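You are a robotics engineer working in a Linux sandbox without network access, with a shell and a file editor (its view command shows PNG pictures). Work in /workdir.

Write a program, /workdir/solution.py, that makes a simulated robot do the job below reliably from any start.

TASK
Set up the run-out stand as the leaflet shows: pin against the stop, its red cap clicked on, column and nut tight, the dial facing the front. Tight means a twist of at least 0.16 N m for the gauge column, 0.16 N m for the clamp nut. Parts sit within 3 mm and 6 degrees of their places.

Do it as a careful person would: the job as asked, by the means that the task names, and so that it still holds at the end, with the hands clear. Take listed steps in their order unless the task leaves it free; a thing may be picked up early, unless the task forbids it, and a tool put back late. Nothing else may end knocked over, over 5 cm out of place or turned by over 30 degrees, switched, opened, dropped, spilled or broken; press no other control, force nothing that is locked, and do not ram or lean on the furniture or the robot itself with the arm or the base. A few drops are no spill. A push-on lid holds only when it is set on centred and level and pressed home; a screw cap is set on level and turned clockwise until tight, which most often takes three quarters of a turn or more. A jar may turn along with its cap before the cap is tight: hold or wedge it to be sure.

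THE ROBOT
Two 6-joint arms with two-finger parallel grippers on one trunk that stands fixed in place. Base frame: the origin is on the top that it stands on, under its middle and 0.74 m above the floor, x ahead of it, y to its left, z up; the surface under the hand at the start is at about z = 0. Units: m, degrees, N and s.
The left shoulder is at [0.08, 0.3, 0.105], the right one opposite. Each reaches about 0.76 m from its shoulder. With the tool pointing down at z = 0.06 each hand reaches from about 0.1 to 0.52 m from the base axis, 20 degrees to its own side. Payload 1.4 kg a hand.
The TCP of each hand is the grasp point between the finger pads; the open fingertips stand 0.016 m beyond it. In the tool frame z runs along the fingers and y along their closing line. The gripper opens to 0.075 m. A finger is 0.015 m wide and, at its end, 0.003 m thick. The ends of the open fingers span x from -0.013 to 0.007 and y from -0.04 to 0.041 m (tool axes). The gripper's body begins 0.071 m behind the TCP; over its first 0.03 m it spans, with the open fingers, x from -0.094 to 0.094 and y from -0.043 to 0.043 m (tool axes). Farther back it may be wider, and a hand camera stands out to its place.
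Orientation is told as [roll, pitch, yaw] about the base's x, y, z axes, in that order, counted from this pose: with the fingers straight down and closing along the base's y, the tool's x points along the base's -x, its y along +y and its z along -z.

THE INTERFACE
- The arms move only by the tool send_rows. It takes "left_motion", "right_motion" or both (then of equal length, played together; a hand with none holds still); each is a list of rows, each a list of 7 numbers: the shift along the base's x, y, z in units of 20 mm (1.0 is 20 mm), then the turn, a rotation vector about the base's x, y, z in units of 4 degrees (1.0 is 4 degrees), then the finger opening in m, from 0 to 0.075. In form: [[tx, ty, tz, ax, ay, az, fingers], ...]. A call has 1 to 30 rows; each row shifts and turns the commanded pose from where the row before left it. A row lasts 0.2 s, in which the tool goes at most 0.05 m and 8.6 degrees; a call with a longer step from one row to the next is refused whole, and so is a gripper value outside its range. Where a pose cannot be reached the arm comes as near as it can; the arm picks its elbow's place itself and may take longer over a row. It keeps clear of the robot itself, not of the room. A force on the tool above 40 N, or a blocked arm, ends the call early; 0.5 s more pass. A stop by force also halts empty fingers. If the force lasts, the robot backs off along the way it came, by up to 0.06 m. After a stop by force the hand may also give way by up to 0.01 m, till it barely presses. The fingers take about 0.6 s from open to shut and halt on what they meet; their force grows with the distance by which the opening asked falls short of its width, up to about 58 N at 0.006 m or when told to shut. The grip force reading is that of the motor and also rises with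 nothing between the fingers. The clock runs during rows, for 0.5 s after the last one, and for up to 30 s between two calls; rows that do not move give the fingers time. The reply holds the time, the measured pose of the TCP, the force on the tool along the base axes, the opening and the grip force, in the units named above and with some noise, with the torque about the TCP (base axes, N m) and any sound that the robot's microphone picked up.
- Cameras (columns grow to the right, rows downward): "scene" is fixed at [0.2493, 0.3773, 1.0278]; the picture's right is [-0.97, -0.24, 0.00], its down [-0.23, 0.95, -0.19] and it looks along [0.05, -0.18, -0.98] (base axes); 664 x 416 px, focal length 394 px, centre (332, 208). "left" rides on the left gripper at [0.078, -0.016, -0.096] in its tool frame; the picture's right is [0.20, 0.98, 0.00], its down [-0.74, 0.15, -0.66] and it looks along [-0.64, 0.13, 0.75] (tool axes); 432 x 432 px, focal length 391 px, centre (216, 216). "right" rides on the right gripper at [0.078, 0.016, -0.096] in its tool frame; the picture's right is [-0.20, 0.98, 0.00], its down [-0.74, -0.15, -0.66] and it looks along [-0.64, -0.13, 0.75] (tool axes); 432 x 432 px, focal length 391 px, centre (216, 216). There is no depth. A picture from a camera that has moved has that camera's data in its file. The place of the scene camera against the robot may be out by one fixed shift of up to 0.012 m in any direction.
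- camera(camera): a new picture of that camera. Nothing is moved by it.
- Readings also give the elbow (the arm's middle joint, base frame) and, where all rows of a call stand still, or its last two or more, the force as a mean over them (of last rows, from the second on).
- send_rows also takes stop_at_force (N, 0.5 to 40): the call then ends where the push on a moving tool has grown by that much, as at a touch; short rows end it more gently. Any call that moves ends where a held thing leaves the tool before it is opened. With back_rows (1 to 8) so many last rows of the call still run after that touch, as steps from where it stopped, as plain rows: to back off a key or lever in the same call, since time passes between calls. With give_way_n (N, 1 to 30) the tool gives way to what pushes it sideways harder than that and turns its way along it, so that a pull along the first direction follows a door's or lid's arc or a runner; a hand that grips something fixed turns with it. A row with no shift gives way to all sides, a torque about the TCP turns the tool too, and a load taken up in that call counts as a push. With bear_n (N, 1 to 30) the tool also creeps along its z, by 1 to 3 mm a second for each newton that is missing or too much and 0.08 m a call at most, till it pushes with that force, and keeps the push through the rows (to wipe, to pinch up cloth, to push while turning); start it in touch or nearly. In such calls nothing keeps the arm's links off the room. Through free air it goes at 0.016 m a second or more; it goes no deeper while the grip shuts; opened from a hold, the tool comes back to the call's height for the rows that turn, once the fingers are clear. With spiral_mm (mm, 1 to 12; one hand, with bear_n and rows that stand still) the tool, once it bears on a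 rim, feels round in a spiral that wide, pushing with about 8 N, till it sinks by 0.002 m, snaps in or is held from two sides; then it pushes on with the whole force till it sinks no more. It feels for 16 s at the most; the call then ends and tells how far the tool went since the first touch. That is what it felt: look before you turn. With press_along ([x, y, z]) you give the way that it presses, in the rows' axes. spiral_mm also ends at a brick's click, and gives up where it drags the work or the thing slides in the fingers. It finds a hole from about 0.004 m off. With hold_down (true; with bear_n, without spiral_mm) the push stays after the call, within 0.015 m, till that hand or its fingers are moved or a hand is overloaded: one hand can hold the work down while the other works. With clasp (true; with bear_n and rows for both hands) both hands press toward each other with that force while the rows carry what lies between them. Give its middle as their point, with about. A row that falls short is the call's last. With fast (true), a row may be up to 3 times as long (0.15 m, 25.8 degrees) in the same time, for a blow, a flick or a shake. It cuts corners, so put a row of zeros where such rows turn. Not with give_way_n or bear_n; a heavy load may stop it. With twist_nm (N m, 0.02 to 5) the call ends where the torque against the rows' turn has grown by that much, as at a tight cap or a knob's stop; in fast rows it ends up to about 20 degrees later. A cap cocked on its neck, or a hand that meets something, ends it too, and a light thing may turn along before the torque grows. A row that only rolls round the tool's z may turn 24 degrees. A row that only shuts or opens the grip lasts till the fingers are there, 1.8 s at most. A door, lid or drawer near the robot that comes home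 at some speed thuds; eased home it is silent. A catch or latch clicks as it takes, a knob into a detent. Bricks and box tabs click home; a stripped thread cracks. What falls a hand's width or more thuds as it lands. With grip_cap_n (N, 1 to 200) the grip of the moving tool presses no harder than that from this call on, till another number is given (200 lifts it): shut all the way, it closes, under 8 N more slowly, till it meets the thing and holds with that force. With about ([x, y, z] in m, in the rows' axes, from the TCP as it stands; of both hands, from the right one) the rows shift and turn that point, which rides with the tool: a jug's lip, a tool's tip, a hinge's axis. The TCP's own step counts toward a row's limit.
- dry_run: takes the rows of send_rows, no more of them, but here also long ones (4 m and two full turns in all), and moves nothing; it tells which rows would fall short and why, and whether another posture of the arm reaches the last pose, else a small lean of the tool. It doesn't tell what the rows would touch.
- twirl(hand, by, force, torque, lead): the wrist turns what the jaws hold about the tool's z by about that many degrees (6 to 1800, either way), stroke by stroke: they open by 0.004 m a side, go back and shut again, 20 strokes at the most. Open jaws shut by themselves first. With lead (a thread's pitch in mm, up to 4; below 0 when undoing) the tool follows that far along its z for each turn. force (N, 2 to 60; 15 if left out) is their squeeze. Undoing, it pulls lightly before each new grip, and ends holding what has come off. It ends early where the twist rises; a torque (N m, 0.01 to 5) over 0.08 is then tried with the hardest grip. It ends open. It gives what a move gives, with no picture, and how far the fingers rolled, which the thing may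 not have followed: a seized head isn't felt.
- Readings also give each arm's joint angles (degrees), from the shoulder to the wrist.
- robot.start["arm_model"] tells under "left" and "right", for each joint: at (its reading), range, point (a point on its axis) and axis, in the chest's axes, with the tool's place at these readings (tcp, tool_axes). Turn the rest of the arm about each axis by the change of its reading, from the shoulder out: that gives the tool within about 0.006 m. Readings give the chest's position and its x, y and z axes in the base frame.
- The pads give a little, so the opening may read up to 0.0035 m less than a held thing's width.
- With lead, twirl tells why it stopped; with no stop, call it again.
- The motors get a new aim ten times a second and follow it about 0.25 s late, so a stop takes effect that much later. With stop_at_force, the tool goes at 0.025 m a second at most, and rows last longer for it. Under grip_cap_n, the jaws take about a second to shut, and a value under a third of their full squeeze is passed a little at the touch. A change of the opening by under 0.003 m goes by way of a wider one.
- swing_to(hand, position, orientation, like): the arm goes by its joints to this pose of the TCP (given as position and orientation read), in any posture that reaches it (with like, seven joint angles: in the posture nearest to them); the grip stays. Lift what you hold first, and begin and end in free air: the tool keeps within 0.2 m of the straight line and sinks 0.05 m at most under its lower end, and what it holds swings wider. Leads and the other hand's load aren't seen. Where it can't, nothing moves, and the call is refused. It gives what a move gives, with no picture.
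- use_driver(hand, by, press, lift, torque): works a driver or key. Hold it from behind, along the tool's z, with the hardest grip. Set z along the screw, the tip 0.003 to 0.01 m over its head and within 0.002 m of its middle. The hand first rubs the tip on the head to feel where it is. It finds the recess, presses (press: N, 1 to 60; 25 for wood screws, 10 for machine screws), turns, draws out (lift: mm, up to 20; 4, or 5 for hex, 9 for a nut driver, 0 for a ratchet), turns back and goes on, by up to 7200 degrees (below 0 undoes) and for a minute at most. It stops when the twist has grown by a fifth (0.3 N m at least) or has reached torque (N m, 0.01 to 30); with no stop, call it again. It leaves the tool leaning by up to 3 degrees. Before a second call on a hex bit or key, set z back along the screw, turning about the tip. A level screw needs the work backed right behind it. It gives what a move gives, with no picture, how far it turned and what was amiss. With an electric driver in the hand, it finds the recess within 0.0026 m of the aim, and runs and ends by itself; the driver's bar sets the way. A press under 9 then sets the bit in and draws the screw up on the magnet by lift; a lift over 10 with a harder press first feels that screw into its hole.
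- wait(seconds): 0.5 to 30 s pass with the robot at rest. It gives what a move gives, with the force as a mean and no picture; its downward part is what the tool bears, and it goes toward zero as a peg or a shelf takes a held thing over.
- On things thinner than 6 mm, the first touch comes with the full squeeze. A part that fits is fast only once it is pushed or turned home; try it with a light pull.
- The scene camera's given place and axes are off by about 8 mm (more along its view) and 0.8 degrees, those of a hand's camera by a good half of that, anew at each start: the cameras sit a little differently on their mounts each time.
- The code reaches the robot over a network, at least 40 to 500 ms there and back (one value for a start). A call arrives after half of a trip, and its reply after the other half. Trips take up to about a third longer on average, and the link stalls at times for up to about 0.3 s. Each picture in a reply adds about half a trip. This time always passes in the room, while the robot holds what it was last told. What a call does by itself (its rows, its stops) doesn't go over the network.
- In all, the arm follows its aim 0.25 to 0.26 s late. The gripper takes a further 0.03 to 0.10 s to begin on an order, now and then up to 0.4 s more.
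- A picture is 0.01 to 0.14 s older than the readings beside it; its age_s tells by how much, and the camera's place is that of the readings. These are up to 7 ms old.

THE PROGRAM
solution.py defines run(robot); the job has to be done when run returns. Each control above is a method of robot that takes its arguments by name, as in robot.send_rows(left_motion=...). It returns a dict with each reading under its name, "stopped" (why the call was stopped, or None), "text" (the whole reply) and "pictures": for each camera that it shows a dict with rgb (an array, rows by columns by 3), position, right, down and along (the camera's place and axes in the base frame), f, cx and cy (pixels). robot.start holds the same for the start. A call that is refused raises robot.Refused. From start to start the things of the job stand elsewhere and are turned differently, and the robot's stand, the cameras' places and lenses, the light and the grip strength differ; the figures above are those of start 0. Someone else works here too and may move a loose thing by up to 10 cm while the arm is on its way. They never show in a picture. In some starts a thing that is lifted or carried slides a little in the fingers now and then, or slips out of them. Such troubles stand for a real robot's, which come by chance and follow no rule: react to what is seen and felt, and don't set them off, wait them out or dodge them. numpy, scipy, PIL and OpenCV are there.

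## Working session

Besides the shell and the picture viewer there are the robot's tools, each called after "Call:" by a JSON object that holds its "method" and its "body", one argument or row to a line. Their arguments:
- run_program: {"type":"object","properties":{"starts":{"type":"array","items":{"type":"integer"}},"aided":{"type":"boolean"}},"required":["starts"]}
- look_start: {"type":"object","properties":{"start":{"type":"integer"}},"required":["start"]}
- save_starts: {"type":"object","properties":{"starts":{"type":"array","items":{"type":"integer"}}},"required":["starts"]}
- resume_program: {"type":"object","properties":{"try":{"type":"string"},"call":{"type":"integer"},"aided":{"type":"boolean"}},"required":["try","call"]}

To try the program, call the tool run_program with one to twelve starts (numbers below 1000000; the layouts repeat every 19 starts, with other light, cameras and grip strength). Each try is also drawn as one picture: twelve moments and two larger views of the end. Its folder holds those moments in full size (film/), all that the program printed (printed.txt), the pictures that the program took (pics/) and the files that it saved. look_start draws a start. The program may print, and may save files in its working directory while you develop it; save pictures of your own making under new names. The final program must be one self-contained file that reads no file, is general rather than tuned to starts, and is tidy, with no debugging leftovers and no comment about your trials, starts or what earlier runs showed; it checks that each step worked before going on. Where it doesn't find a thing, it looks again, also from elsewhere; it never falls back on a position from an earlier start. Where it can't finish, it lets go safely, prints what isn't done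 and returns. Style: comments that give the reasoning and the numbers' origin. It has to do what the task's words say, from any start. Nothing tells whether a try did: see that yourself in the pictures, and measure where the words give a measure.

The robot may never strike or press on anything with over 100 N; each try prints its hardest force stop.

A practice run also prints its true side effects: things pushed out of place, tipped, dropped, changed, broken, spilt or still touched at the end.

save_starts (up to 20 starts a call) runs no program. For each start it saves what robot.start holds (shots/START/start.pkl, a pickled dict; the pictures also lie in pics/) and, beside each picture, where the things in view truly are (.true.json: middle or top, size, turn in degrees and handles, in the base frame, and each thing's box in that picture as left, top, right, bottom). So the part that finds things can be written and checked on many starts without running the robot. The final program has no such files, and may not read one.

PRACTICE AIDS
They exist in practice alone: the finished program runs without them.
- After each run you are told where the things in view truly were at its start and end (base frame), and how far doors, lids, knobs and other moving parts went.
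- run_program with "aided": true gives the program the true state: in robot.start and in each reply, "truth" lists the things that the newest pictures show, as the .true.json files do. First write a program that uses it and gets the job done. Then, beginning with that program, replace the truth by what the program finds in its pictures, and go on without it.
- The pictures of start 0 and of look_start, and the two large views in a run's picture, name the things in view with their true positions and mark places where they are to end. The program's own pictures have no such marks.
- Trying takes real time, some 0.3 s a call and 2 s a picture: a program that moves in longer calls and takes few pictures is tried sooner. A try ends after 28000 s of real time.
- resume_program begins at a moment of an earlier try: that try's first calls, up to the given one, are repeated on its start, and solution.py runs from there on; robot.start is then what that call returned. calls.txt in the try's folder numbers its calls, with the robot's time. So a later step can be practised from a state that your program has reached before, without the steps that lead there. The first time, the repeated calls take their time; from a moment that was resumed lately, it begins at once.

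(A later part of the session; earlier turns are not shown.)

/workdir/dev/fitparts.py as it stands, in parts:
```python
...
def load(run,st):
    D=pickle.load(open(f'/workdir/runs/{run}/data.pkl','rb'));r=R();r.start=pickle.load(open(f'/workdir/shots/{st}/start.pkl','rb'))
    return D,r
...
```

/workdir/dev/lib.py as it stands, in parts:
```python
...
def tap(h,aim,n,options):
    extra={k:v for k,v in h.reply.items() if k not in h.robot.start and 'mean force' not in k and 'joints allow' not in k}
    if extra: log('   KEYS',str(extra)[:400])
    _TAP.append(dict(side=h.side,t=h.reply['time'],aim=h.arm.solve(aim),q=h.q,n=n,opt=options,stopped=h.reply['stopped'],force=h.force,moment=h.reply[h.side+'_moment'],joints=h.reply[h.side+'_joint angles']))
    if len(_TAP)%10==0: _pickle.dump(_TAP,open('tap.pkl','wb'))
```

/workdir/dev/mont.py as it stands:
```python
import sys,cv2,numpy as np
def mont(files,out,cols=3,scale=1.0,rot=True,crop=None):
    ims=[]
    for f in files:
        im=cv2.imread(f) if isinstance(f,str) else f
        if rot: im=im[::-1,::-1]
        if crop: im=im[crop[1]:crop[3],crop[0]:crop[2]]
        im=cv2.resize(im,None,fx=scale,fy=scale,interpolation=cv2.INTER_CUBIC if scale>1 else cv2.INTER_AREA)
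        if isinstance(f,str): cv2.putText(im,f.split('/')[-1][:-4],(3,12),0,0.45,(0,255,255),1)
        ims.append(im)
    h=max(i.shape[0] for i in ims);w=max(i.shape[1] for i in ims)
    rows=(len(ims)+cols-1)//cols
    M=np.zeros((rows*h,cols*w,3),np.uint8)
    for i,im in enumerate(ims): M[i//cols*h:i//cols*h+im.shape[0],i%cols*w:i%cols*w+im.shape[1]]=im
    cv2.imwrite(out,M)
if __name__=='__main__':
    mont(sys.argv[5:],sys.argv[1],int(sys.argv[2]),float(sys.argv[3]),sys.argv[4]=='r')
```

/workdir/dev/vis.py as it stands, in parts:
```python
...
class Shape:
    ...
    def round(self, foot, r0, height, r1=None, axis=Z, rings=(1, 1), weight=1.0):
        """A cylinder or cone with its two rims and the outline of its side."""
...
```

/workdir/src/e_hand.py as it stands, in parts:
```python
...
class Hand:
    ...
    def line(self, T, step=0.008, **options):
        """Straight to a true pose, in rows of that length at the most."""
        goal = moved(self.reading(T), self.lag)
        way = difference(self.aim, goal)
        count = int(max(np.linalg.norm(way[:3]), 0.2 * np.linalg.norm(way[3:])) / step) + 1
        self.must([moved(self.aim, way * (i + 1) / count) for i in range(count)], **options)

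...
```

```bash
cd /workdir && grep -v "settle\|slide level\|plate score" runs/015_start9/log.txt | cut -c1-180 | sed -n 12,60p; echo ======; grep -v "settle\|slide level\|plate score" runs/015_start1/log.txt | cut -c1-180 | sed -n 12,50p
```

```text
[  44]   hold score 0.76 len 137 [-0.51  0.05  0.58 -0.    0.37 -0.  ] 0.0151 12
[  44]   miss [-0.08 -0.9   0.35  0.19  0.08 -0.04]
[  59]    stroke 0 None turned 122 [ 2.  -2.7  3.2] [  0.    0.9 122.1] [-0.3 -0.9  8.8] [-0.03, 0.04, 0.04]
[  66]   seat score 0.09 len 152 [-0.43  0.23 -2.51 -0.83 -0.63 -0.  ] 15
[  71]    stroke 1 None turned 122 [ 1.6  2.1 -0.2] [ -0.7  -0.1 121.9] [ 2.  -0.9  0.1] [0.0, 0.06, 0.01]
[  76]   seat score 0.09 len 183 [-0.75  0.55  1.06  0.14 -0.43 -0.  ] 17
[  81]    stroke 2 None turned 122 [ 2.5  1.8 -0.3] [ -0.7  -0.1 122. ] [ 0.5  0.  -0.2] [-0.02, 0.05, 0.03]
[  87]   seat score 0.08 len 183 [-0.23 -0.56  1.   -1.28 -0.62  0.  ] 19
[  91]    stroke 3 None turned 122 [ 1.3  1.4 -0.2] [ -0.6  -0.1 121.7] [ 1.9 -1.   0. ] [0.01, 0.02, 0.03]
[  97]   seat score 0.08 len 151 [-0.32  0.25 -1.84  1.6  -0.48  0.  ] 21
[ 101]    stroke 4 None turned 122 [ 2.   2.2 -0.1] [ -0.7  -0.1 121.8] [ 1.1 -0.5  1. ] [0.01, -0.02, 0.03]
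[ 106]   seat score 0.11 len 150 [-0.13  0.11 -2.61 -0.59 -1.31 -0.  ] 23
[ 111]    stroke 5 None turned 121 [ 2.2  2.7 -0.6] [ -0.7  -0.  121.4] [ 0.6 -0.6 -0.3] [0.0, 0.05, 0.02]
[ 116]   seat score 0.08 len 183 [-0.54  0.6   1.81  0.09 -1.19  0.  ] 25
[ 120]    stroke 6 None turned 122 [ 2.   1.5 -0.2] [ -0.7  -0.1 122. ] [ 0.4  0.  -0.2] [0.0, -0.03, 0.04]
[ 127]   seat score 0.09 len 184 [ 0.29  0.17 -0.25 -0.93  0.51  0.  ] 27
[ 132]    stroke 7 None turned 122 [ 1.6  1.2 -0.3] [ -0.6  -0.1 122.1] [ 0.9 -0.4  1.5] [0.01, -0.04, 0.06]
[ 138]   seat score 0.09 len 183 [ 0.13  0.06  0.34 -0.96 -0.08  0.  ] 29
[ 142]    stroke 8 None turned 122 [1.5 0.5 0.7] [ -0.5  -0.1 121.8] [ 1.3 -1.3  1.1] [-0.01, 0.02, -0.01]
[ 148]   seat score 0.08 len 183 [-0.4   0.04  1.4  -0.16 -0.9  -0.  ] 31
[ 152]    stroke 9 None turned 122 [2.5 1.9 0.1] [ -0.8  -0.1 121.9] [1.1 0.  0.2] [0.0, 0.02, 0.0]
[ 157]   seat score 0.09 len 183 [-0.85 -0.26  1.71 -0.   -0.69 -0.  ] 33
[ 161]    stroke 10 None turned 121 [ 1.2  1.8 -0.1] [ -0.9  -0.1 121.2] [ 1.4 -0.9  0.6] [-0.01, 0.02, 0.03]
[ 166]   seat score 0.08 len 182 [-0.09  0.12  0.65  1.62 -0.69 -0.  ] 35
[ 170]    stroke 11 None turned 122 [ 1.8  1.2 -0.2] [ -0.7  -0.1 122. ] [ 0.9 -2.4  0.2] [0.01, -0.01, 0.02]
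[ 176]   seat score 0.08 len 184 [-0.97  0.    0.89 -0.65 -0.34  0.01] 37
[ 179]   seat score 0.07 len 175 [-0.12 -0.11  1.02  0.4   0.92 -0.  ] 39
[ 180]   TRUE gauge column [-12. 170.  11.] 91.0 95 [-0.012, 0.034] [0.028, 0.028, 0.09] base [0.3, 0.216, 0.016] -126.0
[ 183]  pick height sleeve cost 1.55 [ 0.  0. 36.] [180.  10. 180.] [-67.  20.  76.  77.   3.   1.]
[ 184]   sight height sleeve score 0.87 len 141 [ 0.51  3.51  0.29 -0.2  -0.59  0.02] 40
[ 188]   gripped 0.0229 54.1 [-0.35  0.2  -1.54  0.03  0.15  0.07]
[ 189]   hold score 0.82 len 96 [-0.02  0.4  -0.99  0.07  0.57 -0.01] 0.0229 41
[ 193]   hold score 0.86 len 96 [-0.25  0.04  0.21 -0.08  0.3   0.01] 0.0229 42
[ 193]   miss [-0.08 -3.49 -9.17 -0.51 -0.71 -0.7 ]
[ 196]   hold score 0.85 len 96 [-0.03  0.01  0.04  0.05  0.02 -0.01] 0.0229 44
[ 196]   miss [ 0.04 -0.08  0.49  0.15  0.07 -0.11]
[ 213]   seat score 0.05 len 86 [ 1.46  0.31 -2.95  0.39  0.84  0.  ] 47
[ 214]   TRUE height sleeve [ 28. 118.  12.] 254.0 90 [-0.004, 0.028] [0.024, 0.024, 0.051] base [0.3, 0.216, 0.016] -126.0
[ 217]  pick guide rod cost 0.43 [ 0.  0. 80.] [180.  20. 180.] [ -2.  39.  34.  91.  -4. -16.]
[ 217]   sight guide rod score 0.74 len 59 [-2.17 -5.7  -1.84 -0.57  0.53  0.03] 48
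[ 221]   gripped 0.0089 53.8 [ 1.1  -0.11  0.79 -0.04 -0.34 -0.03]
[ 224]   hold score 0.78 len 58 [ 0.12  0.14 -0.13  0.17 -0.43 -0.07] 0.0089 49
[ 228]   hold score 0.73 len 58 [-0.38 -0.07  0.11 -0.09  0.59  0.04] 0.0089 50
[ 228]   miss [  1.6   -3.39 -11.16  -0.83  -0.56  -0.7 ]
[ 233]   hold score 0.74 len 58 [-0.36 -0.01  0.3  -0.12  0.08  0.04] 0.0089 52
[ 234]   miss [-0.85  0.87  0.69 -0.06  0.05  0.16]
[ 236]   hold score 0.74 len 58 [-0.22  0.04  0.22  0.02  0.13 -0.01] 0.0089 54
[ 236]   miss [-0.27  0.53  0.85 -0.    0.08  0.14]
[ 251]   seat score 0.74 len 70 [-0.14  0.11  1.05  0.67  0.13  0.  ] 57
======
[  29] reseed {'name': 'gauge column', 'centre': [0.311, 0.04, 0.045], 'size': [0.028, 0.028, 0.09], 'yaw': -113.0, 'tilt': 0, 'foot_top_z': [0.0, 0.09]}
[  31]  pick height sleeve cost 0.03 [ 0.  0. 36.] [180.  10. 180.] [-59.  23.  71.  74.   1.  -1.]
[  32]   sight height sleeve score 0.14 len 141 [ 4.96 -3.   -3.74  0.14 -1.31  1.65] 10
[  32] MISSING the height sleeve is not where it was
[  33] reseed {'name': 'height sleeve', 'centre': [0.241, -0.025, 0.025], 'size': [0.024, 0.024, 0.051], 'yaw': -153.0, 'tilt': 0, 'foot_top_z': [0.0, 0.051]}
[  34]  pick height sleeve cost 0.03 [ 0.  0. 36.] [180.  10. 180.] [-59.  23.  71.  74.   1.  -1.]
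[  34]   sight height sleeve score 0.14 len 141 [ 4.84 -4.9  -2.11  0.14 -1.37  1.53] 11
[  34] MISSING the height sleeve is not where it was
[  35] reseed {'name': 'height sleeve', 'centre': [0.241, -0.025, 0.025], 'size': [0.024, 0.024, 0.051], 'yaw': -153.0, 'tilt': 0, 'foot_top_z': [0.0, 0.051]}
[  38]  pick guide rod cost 1.28 [ 0.  0. 80.] [180.  40. 180.] [17. 31. 51. 71. 33. 50.]
[  39]   sight guide rod score 0.54 len 68 [ 5.58  1.52 -3.41 -2.78 -0.77 -0.21] 12
[  40]   sight guide rod score 0.57 len 69 [ 2.73  1.81  0.64  0.95 -0.2   0.45] 13
[  44]   gripped 0.0082 53.2 [ 1.01  1.26  1.86  0.29 -0.42 -0.04]
[  47]   hold score 0.56 len 56 [-0.72  0.23 -0.7   0.24  0.54 -0.21] 0.0082 14
[  51]   hold score 0.67 len 56 [ 1.36  0.38 -1.15  0.43  0.24 -0.38] 0.0082 15
[  51]   miss [-0.1  -8.27 -6.02 -0.9  -1.6   0.26]
[  57]   hold score 0.68 len 56 [ 0.9  -0.07 -1.48 -0.56  0.75  0.46] 0.0078 17
[  57]   miss [-3.51 -0.73 -3.17 -0.78  0.81 -0.02]
[  62]   hold score 0.73 len 57 [ 0.87 -0.06 -0.85  0.01  0.06 -0.03] 0.0078 19
[  62]   miss [ 4.97  6.37 -0.05  0.94 -0.08  0.96]
[  64]   hold score 0.70 len 56 [ 0.43 -0.14 -0.43 -0.13 -0.09  0.07] 0.0078 21
[  64]   miss [-3.1  -4.14 -0.51 -0.38  0.08 -0.35]
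[  70]   hold score 0.72 len 58 [ 0.37 -0.05 -0.5  -0.14 -0.38  0.1 ] 0.0078 23
[  70]   miss [-1.37 -1.98 -0.48 -0.33  0.56 -0.39]
[  83]   seat score 0.18 len 61 [ 1.48  0.43 -1.23 -1.12  1.44 -0.  ] 26
[  84]   TRUE guide rod [-10. -36.  28.] -11.0 90 [0.021, 0.035] [0.01, 0.01, 0.094] base [0.304, 0.226, 0.016] -132.0
[  87]  pick gauge arm cost 4.96 [-0.  -5.7 18.5] [-180.   20.  -90.] [-85. -20. 120.  74.  20.  79.]
[  89]   sight gauge arm score 0.31 len 167 [ 11.63 -10.15   1.08  -1.47  -0.18   0.6 ] 27
[  89] MISSING the gauge arm is not where it was
[  90] reseed {'name': 'gauge arm', 'centre': [0.031, 0.122, 0.008], 'size': [0.03, 0.108, 0.016], 'yaw': 100.0, 'tilt': 0, 'foot_top_z': [0.0, 0.016]}
[  90]  pick gauge arm cost 4.96 [-0.  -5.7 18.5] [-180.   20.  -90.] [-85. -20. 120.  74.  20.  79.]
[  91]   sight gauge arm score 0.31 len 168 [ 11.39 -10.55   1.56  -1.54  -0.1    0.84] 28
[  91] MISSING the gauge arm is not where it was
[  92] reseed {'name': 'gauge arm', 'centre': [0.031, 0.122, 0.008], 'size': [0.03, 0.108, 0.016], 'yaw': 100.0, 'tilt': 0, 'foot_top_z': [0.0, 0.016]}
[  94]  pick clamp nut cost 2.15 [-0.9  0.  19.9] [180.  10. 180.] [-60. -10. 113.  66.   1.  -3.]
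[  95]   sight clamp nut score 0.10 len 108 [-15.27  -2.2   -0.13  -0.54   1.02  -2.11] 29
[  95] MISSING the clamp nut is not where it was
[  95] reseed {'name': 'clamp nut', 'centre': [0.164, 0.109, 0.01], 'size': [0.032, 0.032, 0.02], 'yaw': -122.0, 'tilt': 0, 'foot_top_z': [0.0, 0.02]}
[  96]  pick clamp nut cost 2.15 [-0.9  0.  19.9] [180.  10. 180.] [-60. -10. 113.  66.   1.  -3.]
```

```bash
cd /workdir && head -14 runs/015_start1/log.txt | cut -c1-170; head -32 runs/015_start9/log.txt | grep -v settle| tail -14 | cut -c1-170; grep "slide level" runs/015_start9/log.txt | head -9 | cut -c1-150; echo; grep "slide level\|pick\|stroke 0" runs/015_start17/log.txt | cut -c1-140 | awk '/pick gauge column/,/stroke 0/; /pick gauge arm/,/stroke 0/; /pick dial/,0'; python3 -c "
import sys; sys.path.insert(0,'/workdir/dev')
from mont import mont; import glob
g=lambda s,i: glob.glob('runs/015_start%d/d%03d*'%(s,i))[0]
mont([g(1,1),g(1,2),g(1,8),g(9,13),g(17,57),g(17,63),g(17,89),g(17,95),g(17,97)],'/workdir/tmp/a.png',3,0.55,False)"
```

```text
[   6] seat True [ 2.15  4.08  3.31 -0.11  0.42 -0.2 ]
[   7] seat True [ 1.94  3.68  3.54 -0.25  0.51 -0.22]
[   8] seat True [ 1.87  3.81  3.83 -0.19  0.52 -0.33]
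[  10]   sight base plate score 0.51 len 261 [-9.79 13.85  6.04  1.71  1.01  4.55] 1
[  12]   sight base plate score 0.43 len 224 [ 3.68 -3.61 -3.86  0.73 -0.69 -0.19] 2
[  14]   sight base plate score 0.42 len 124 [ 3.28 -4.6  -1.75  0.33 -0.61 -0.42] 3
[  16]   sight base plate score 0.19 len 230 [-4.24 -0.26 -0.55 -0.35  0.81  0.66] 4
[  19]   sight base plate score 0.44 len 238 [ 4.69  1.49 -1.65  0.48 -0.54 -0.36] 5
[  21]   sight base plate score 0.41 len 98 [ 3.52 -2.86 -2.47 -0.06 -1.    0.16] 6
[  23]   sight base plate score 0.22 len 165 [ 1.49 -4.8  -1.53 -0.87 -0.33 -0.17] 7
[  23] errors [-0.    0.37  0.48  1.66 -0.69  1.96  0.34  1.52  1.5 ]
[  25]  pick gauge column cost 0.05 [ 0.  0. 62.] [180.   0. 180.] [-45.  32.  53.  93.   1.   4.]
[  26]   sight gauge column score 0.08 len 175 [-8.1  -6.59 -0.32 -1.23  0.72 -2.36] 8
[  26] MISSING the gauge column is not where it was
[  19]   sight base plate score 0.89 len 219 [ 0.8  -0.41 -0.2  -0.21  0.14 -0.29] 5
[  21]   sight base plate score 0.84 len 110 [ 0.91 -0.83  0.11 -0.3  -0.24  0.03] 6
[  24]   sight base plate score 0.87 len 176 [-0.16 -0.32  0.56  0.19 -0.04 -0.23] 7
[  24] errors [-0.    0.12 -0.08 -2.63 -2.26 -2.77  0.37  1.38  1.36]
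[  26]  pick gauge column cost 0.35 [ 0.  0. 62.] [180.   0. 180.] [-53.  21.  69.  93.   3.   1.]
[  27]   sight gauge column score 0.64 len 176 [-1.24  1.69 -1.37  0.15 -0.55 -0.04] 8
[  31]   gripped 0.0151 53.7 [-0.05 -0.17 -1.39  0.05 -0.05  0.14]
[  33]   hold score 0.74 len 137 [-0.27  0.21 -1.35  0.18 -0.4   0.  ] 0.0151 9
[  33]   sweep -132 -372
[  39]   hold score 0.79 len 136 [-0.63  0.07  0.81 -0.07  0.28  0.  ] 0.0151 10
[  39]   plate score 0.71 len 156 [ 0.04  0.89  0.74  0.58 -0.56  0.01] 11
[  39]   miss [ 3.24 -2.69 -7.6  -1.02 -0.48  0.39]
[  44]   hold score 0.76 len 137 [-0.51  0.05  0.58 -0.    0.37 -0.  ] 0.0151 12
[  44]   plate score 0.69 len 167 [ 1.24  1.24  0.99  0.6  -0.75 -0.16] 13
[  49]      slide level 9.2 short 10.1 [0.3 0.3 0. ] [ 0.1   0.02 -0.03] [ 2.8 -0.1 -2.1] [0.02, 0.01, -0.01]
[  50]      slide level 7.2 short 9.0 [-0.3  0.8  0. ] [0.09 0.12 0.07] [-0.8  1.3 -1.7] [-0.02, 0.02, 0.0]
[  50]      slide level 5.2 short 7.7 [-0.2 -0.   0. ] [-0.02  0.1   0.06] [-0.3  0.  -1.2] [0.0, 0.02, -0.01]
[  51]      slide level 3.2 short 6.1 [-0.1 -0.   0. ] [-0.02  0.1   0.06] [ 0.5  0.3 -1. ] [0.03, 0.04, 0.05]
[  52]      slide level 1.2 short 3.4 [0.6 0.5 0. ] [0.   0.   0.17] [ 1.3 -0.3 -1.7] [0.0, -0.01, 0.0]
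[  52]      slide level -0.8 short 2.8 [ 0.1 -0.1 -0. ] [0.06 0.21 0.06] [0.9 1.9 8.5] [0.17, 0.07, 0.0]
[  53]      slide level -1.0 short 2.9 [ 0.3  0.3 -0. ] [0.07 0.22 0.06] [ 0.7  0.2 10.6] [0.16, 0.01, -0.01]
[ 197]      slide level 75.9 short 76.5 [ 0.6 -0.5 -0. ] [ 0.13 -0.13 -0.14] [1.5 0.6 0.1] [0.04, 0.01, 0.01]
[ 198]      slide level 73.9 short 74.6 [ 0.8  0.  -0. ] [ 0.09 -0.23 -0.04] [ 1.6 -1.   0.3] [0.05, 0.03, 0.02]

[  28]  pick gauge column cost 0.85 [ 0.  0. 62.] [180.  20. 180.] [-41.  35.  50.  78.  -3.  -3.]
[  50]      slide level 8.6 short 9.4 [ 0.1 -0.9 -0. ] [-0.23  0.06  0.03] [ 1.2 -0.9 -0.6] [-0.01, 0.02, 0.0]
[  51]      slide level 6.6 short 7.7 [ 0.2 -0.3 -0. ] [-0.18  0.13  0.06] [ 1.6 -0.2 -0.6] [0.06, -0.01, 0.0]
[  52]      slide level 4.6 short 6.1 [-0.5  0.1  0. ] [-0.12  0.21  0.1 ] [ 1.1 -0.7 -0.9] [0.06, 0.01, 0.02]
[  52]      slide level 2.6 short 4.6 [-0.1 -0.1  0. ] [-0.17  0.13  0.06] [ 1.4  0.  -0.6] [0.04, 0.0, 0.01]
[  53]      slide level 0.6 short 3.0 [-0.   0.7 -0. ] [0.01 0.23 0.14] [ 4.  -2.4  5.6] [0.32, 0.6, 0.06]
[  54]      slide level -1.0 short 2.7 [-0.1  0.8  0. ] [0.07 0.3  0.18] [ 3.6 -1.6  7.5] [0.34, 0.69, 0.06]
[  58]    stroke 0 None turned -160 [-0.7 -0.2  1.6] [  -0.5   -0.1 -160.2] [-2.   0.1  3.4] [0.07, 0.11, 0.03]
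[ 238]  pick gauge arm cost 3.60 [-0.  -4.4 18.9] [-180.   10.  -90.] [-57. -23. 122.  77.   6.  54.]
[ 258]      slide level 24.8 short 25.3 [ 0.1 -0.5 -0. ] [ 0.03 -0.09 -0.02] [ 1.2 -1.2 -0.6] [0.0, 0.02, 0.03]
[ 258]      slide level 22.8 short 23.3 [-0.1 -0.4  0. ] [ 0.03 -0.09 -0.02] [ 0.1  0.  -1.7] [0.0, 0.02, -0.01]
[ 259]      slide level 20.8 short 20.8 [ 0.4  0.1 -0. ] [-0.04 -0.16  0.08] [ 1.  -0.7 -0.5] [-0.01, 0.03, -0.01]
[ 259]      slide level 18.8 short 19.0 [ 0.2 -0.3 -0. ] [-0.04 -0.16 -0.02] [ 1.3 -1.2 -1.2] [0.01, 0.01, 0.02]
[ 260]      slide level 16.8 short 16.9 [-0.2 -0.4  0. ] [-0.04 -0.16 -0.02] [ 1.1 -0.2 -0.5] [0.01, 0.03, 0.05]
[ 261]      slide level 11.8 short 11.1 [ 0.7  0.4 -0. ] [ 0.11 -0.29  0.11] [ 1.8  0.1 -0.7] [0.02, 0.05, 0.01]
[ 262]      slide level 6.8 short 6.0 [0.1 0.3 0. ] [ 0.11 -0.29  0.01] [ 1.1 -0.4 -1.3] [0.0, 0.02, 0.02]
[ 262]      slide level 1.8 short 1.8 [ 0.3  0.5 -0. ] [ 0.11 -0.3   0.01] [ 1.1  0.2 -0.4] [0.01, 0.02, 0.03]
[ 263]      slide level -3.2 short -0.4 [ 0.6  0.7 -0. ] [ 0.23 -0.01  0.1 ] [1.  0.4 6.9] [-0.19, -0.17, -0.01]
[ 264]      slide level -4.0 short -0.7 [ 0.5 -0.1 -0. ] [ 0.23 -0.01 -0.  ] [0.  0.1 7.8] [-0.22, -0.16, 0.02]
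[ 271]  pick clamp nut cost 3.52 [-1.7  0.  19.7] [180.  20. 180.] [-54.  24.  77.  62.  -3.  -3.]
[ 292]      slide level 7.7 short 6.9 [ 2.4 -2.  -0. ] [-0.38 -0.49  0.04] [ 1.5 -0.9  2.8] [-0.02, 0.0, 0.03]
[ 293]      slide level 5.7 short 6.3 [ 2.4 -1.7 -0. ] [-0.42 -0.58  0.04] [-0.2  0.1  4.2] [-0.01, -0.03, 0.03]
[ 294]      slide level 3.7 short 6.0 [ 2.6 -1.1 -0. ] [-0.51 -0.54  0.11] [-1.4  2.   5.5] [-0.02, 0.0, 0.01]
[ 295]      slide level 1.7 short 5.3 [ 2.  -1.4 -0. ] [-0.51 -0.54  0.01] [-3.7  0.5  9.8] [-0.03, -0.04, -0.01]
[ 296]      slide level -0.3 short 4.9 [ 0.2  0.2 -0. ] [-0.31 -0.3   0.14] [-3.4  0.9 12.2] [0.01, -0.17, 0.02]
[ 298]    stroke 0 None turned -32 [-0.4 -0.6  5.5] [  0.1  -0.2 -32.3] [0.  1.3 4.8] [0.02, 0.46, 0.05]
[ 395]  pick dial gauge cost 0.72 [ 0. -2. 73.] [180.  40. -90.] [ 3. 39. 47. 59. 13. 17.]
[ 418]      slide level 42.4 short 42.6 [ 0.5 -0.  -0. ] [ 0.01 -0.06 -0.  ] [ 0.8 -0.1 -1.5] [-0.04, 0.05, -0.01]
[ 419]      slide level 40.4 short 40.2 [ 1.9 -0.9 -0. ] [-0.17 -0.43 -0.14] [-0.2 -0.9 -1.2] [-0.01, -0.01, -0.02]
[ 420]      slide level 38.4 short 38.0 [ 2.7 -0.8 -0. ] [-0.23 -0.64 -0.09] [-0.7  0.  -1.6] [0.02, 0.05, -0.03]
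[ 420]      slide level 36.4 short 36.5 [ 2.6 -0.7 -0. ] [-0.24 -0.63  0.01] [ 0.6  0.  -0.3] [0.02, 0.05, 0.03]
[ 421]      slide level 34.4 short 33.9 [ 2.4 -1.  -0. ] [-0.23 -0.63 -0.09] [ 0.6  0.2 -0.3] [0.02, 0.04, 0.0]
[ 422]      slide level 29.4 short 29.1 [ 2.1 -0.5 -0. ] [-0.23 -0.64 -0.09] [ 1.3 -0.7 -0.7] [0.04, 0.06, 0.0]
[ 423]      slide level 24.4 short 24.0 [ 1.8 -1.  -0. ] [-0.24 -0.63 -0.09] [ 1.3 -2.1  0.1] [0.02, 0.04, -0.03]
[ 424]      slide level 19.4 short 19.3 [ 1.2 -1.4 -0. ] [-0.23 -0.63 -0.19] [ 0.8 -0.7 -0.1] [-0.01, 0.04, 0.0]
[ 425]      slide level 14.4 short 14.1 [ 0.9 -0.9 -0. ] [-0.23 -0.51 -0.25] [ 0.9 -0.9 -0.6] [-0.01, 0.01, 0.01]
[ 427]      slide level 9.4 short 10.8 [ 0.5 -1.1 -0. ] [-0.11 -0.35 -0.14] [-0.5  0.8  4.2] [-0.01, 0.05, -0.02]
[ 428]      slide level 4.4 short 8.3 [ 0.3 -0.6 -0. ] [ 0.01  0.06 -0.16] [-3.7  2.5 10.1] [0.06, 0.07, -0.01]
[ 430]      slide level -0.6 short 5.6 [-1.3 -0.5  0. ] [ 0.07  0.26 -0.22] [-7.2  4.4 15.7] [0.02, 0.06, 0.0]
[ 431]      slide level -4.0 short 3.5 [-2.  -0.4  0. ] [ 0.13  0.47 -0.28] [-6.5  4.9 16.4] [-0.07, 0.02, -0.02]
```

View /workdir/tmp/a.png

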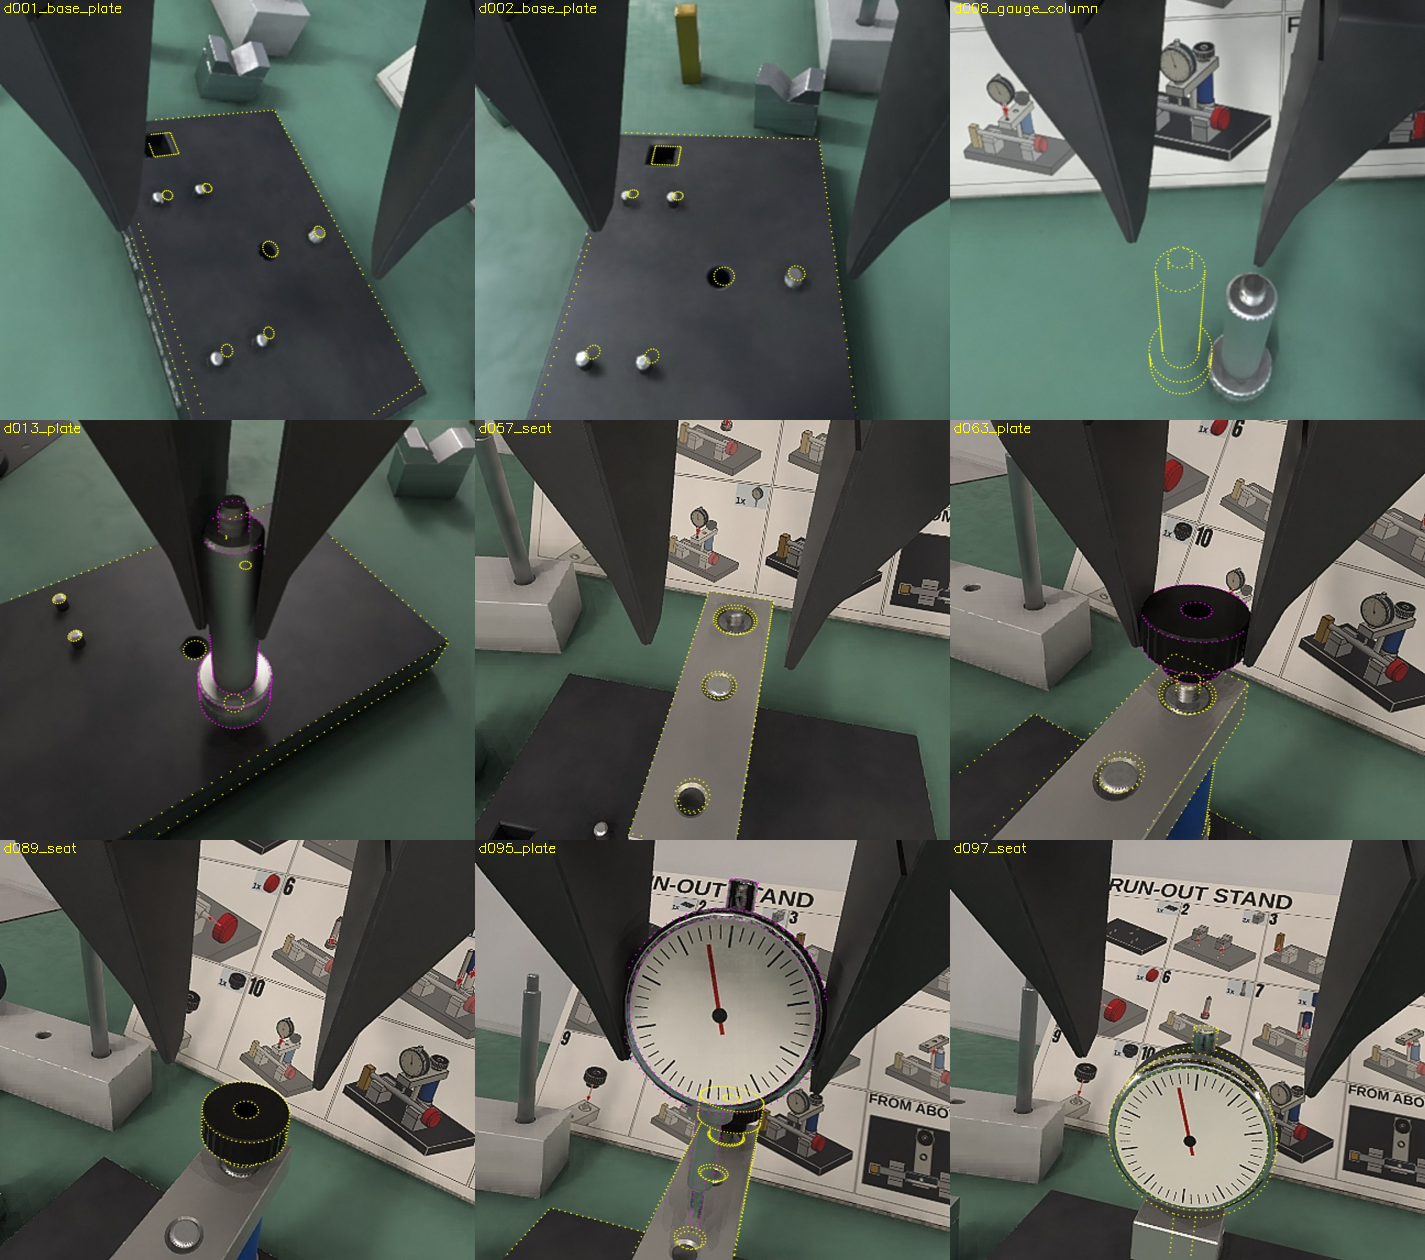

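```bash
cd /workdir && grep "stroke 8" runs/015_start17/log.txt | head -1 | cut -c140-; cat > dev/t14.py <<'E'
import pickle,numpy as np,cv2
np.set_printoptions(precision=2,suppress=True,linewidth=200)
W=np.full((900,1500,3),255,np.uint8)
for c,s in enumerate((17,9,1)):
    T=pickle.load(open(f'/workdir/runs/015_start{s}/tap.pkl','rb'));T=[t for t in T if t['side']=='left']
    A=np.degrees([t['aim'] for t in T]);Q=np.degrees([t['q'] for t in T]);F=np.array([np.linalg.norm(t['force']) for t in T])
    dq=np.diff(Q,axis=0);e=(A-Q)[1:];ok=F[1:]<4
    for j in range(6):
        x=np.sign(dq[ok,j])*np.log10(1+abs(dq[ok,j])/0.02)/4;y=e[ok,j]
        for a,b in zip(x,y): cv2.circle(W,(int(250+500*(j%3)+a*240),int(225+450*(j//3)-b*150)),2,[(255,0,0),(0,150,0),(0,0,255)][c],-1)
        print(s,j,[ (np.median(y[m]).round(2),y[m].std().round(2),int(m.sum())) for m in (dq[ok,j]<-3,(dq[ok,j]<-.15)&(dq[ok,j]>-3),(dq[ok,j]>.15)&(dq[ok,j]<3),dq[ok,j]>3)].__repr__().replace('np.float64',''))
for j in range(6):
    cx,cy=250+500*(j%3),225+450*(j//3);cv2.line(W,(cx-240,cy),(cx+240,cy),(0,0,0));cv2.line(W,(cx,cy-200),(cx,cy+200),(0,0,0))
    for b in(-1,-.5,.5,1): cv2.line(W,(cx-240,int(cy-b*150)),(cx+240,int(cy-b*150)),(200,200,200))
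cv2.imwrite('/workdir/tmp/a.png',W)
E
python3 dev/t14.py
```

```text
52 [-0.5  0.4  2.4] [  -0.5    0.4 -151.8] [0.8 0.2 2.9] [-0.05, -0.14, -0.25]
17 0 [((0.01), (0.13), 18), ((0.07), (0.14), 35), ((0.04), (0.1), 32), ((0.15), (0.09), 18)]
17 1 [((-0.03), (0.22), 10), ((0.08), (0.33), 46), ((0.24), (0.33), 62), ((0.23), (0.25), 13)]
17 2 [((-0.63), (0.49), 17), ((-0.35), (0.41), 74), ((-0.31), (0.38), 94), ((-0.09), (0.35), 14)]
17 3 [((-0.5), (1.02), 17), ((-0.09), (0.47), 86), ((0.47), (0.41), 57), ((0.6), (0.79), 16)]
17 4 [((-0.44), (0.25), 28), ((-0.08), (0.35), 44), ((0.47), (0.22), 23), ((0.68), (0.29), 24)]
17 5 [((-0.22), (0.94), 30), ((0.8), (0.8), 45), ((2.04), (0.56), 61), ((2.26), (2.04), 25)]
9 0 [((0.01), (0.22), 20), ((-0.19), (0.17), 31), ((-0.13), (0.14), 16), ((-0.64), (1.12), 18)]
9 1 [((-0.2), (0.38), 29), ((-0.26), (0.29), 19), ((0.0), (0.28), 18), ((-5.51), (2.56), 32)]
9 2 [((6.0), (2.95), 35), ((-0.15), (0.32), 19), ((0.31), (0.3), 56), ((0.07), (1.2), 32)]
9 3 [((-0.55), (0.1), 7), ((-0.56), (0.28), 78), ((-0.84), (0.7), 31), ((0.13), (1.71), 10)]
9 4 [((-0.56), (0.15), 5), ((-0.05), (0.47), 7), ((-0.01), (0.23), 15), ((0.54), (0.22), 4)]
9 5 [((-2.02), (16.9), 31), ((-0.5), (0.24), 29), ((0.46), (0.27), 22), ((2.05), (16.9), 29)]
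1 0 [((-0.07), (0.17), 11), ((0.01), (0.14), 28), ((-0.05), (0.14), 23), ((0.05), (0.13), 6)]
1 1 [((-0.23), (0.4), 8), ((-0.47), (0.22), 19), ((-0.17), (0.4), 21), ((0.24), (0.36), 10)]
1 2 [((-0.17), (0.8), 14), ((0.09), (0.33), 14), ((0.32), (0.31), 31), ((0.19), (0.28), 7)]
1 3 [((-0.74), (0.38), 8), ((-1.13), (0.41), 30), ((0.57), (0.62), 11), ((0.32), (0.51), 10)]
1 4 [((-0.55), (0.22), 7), ((-0.31), (0.31), 17), ((0.62), (0.34), 19), ((0.8), (0.15), 6)]
1 5 [((-0.65), (0.23), 9), ((-0.36), (0.24), 17), ((0.09), (0.32), 10), ((0.41), (0.2), 9)]
```

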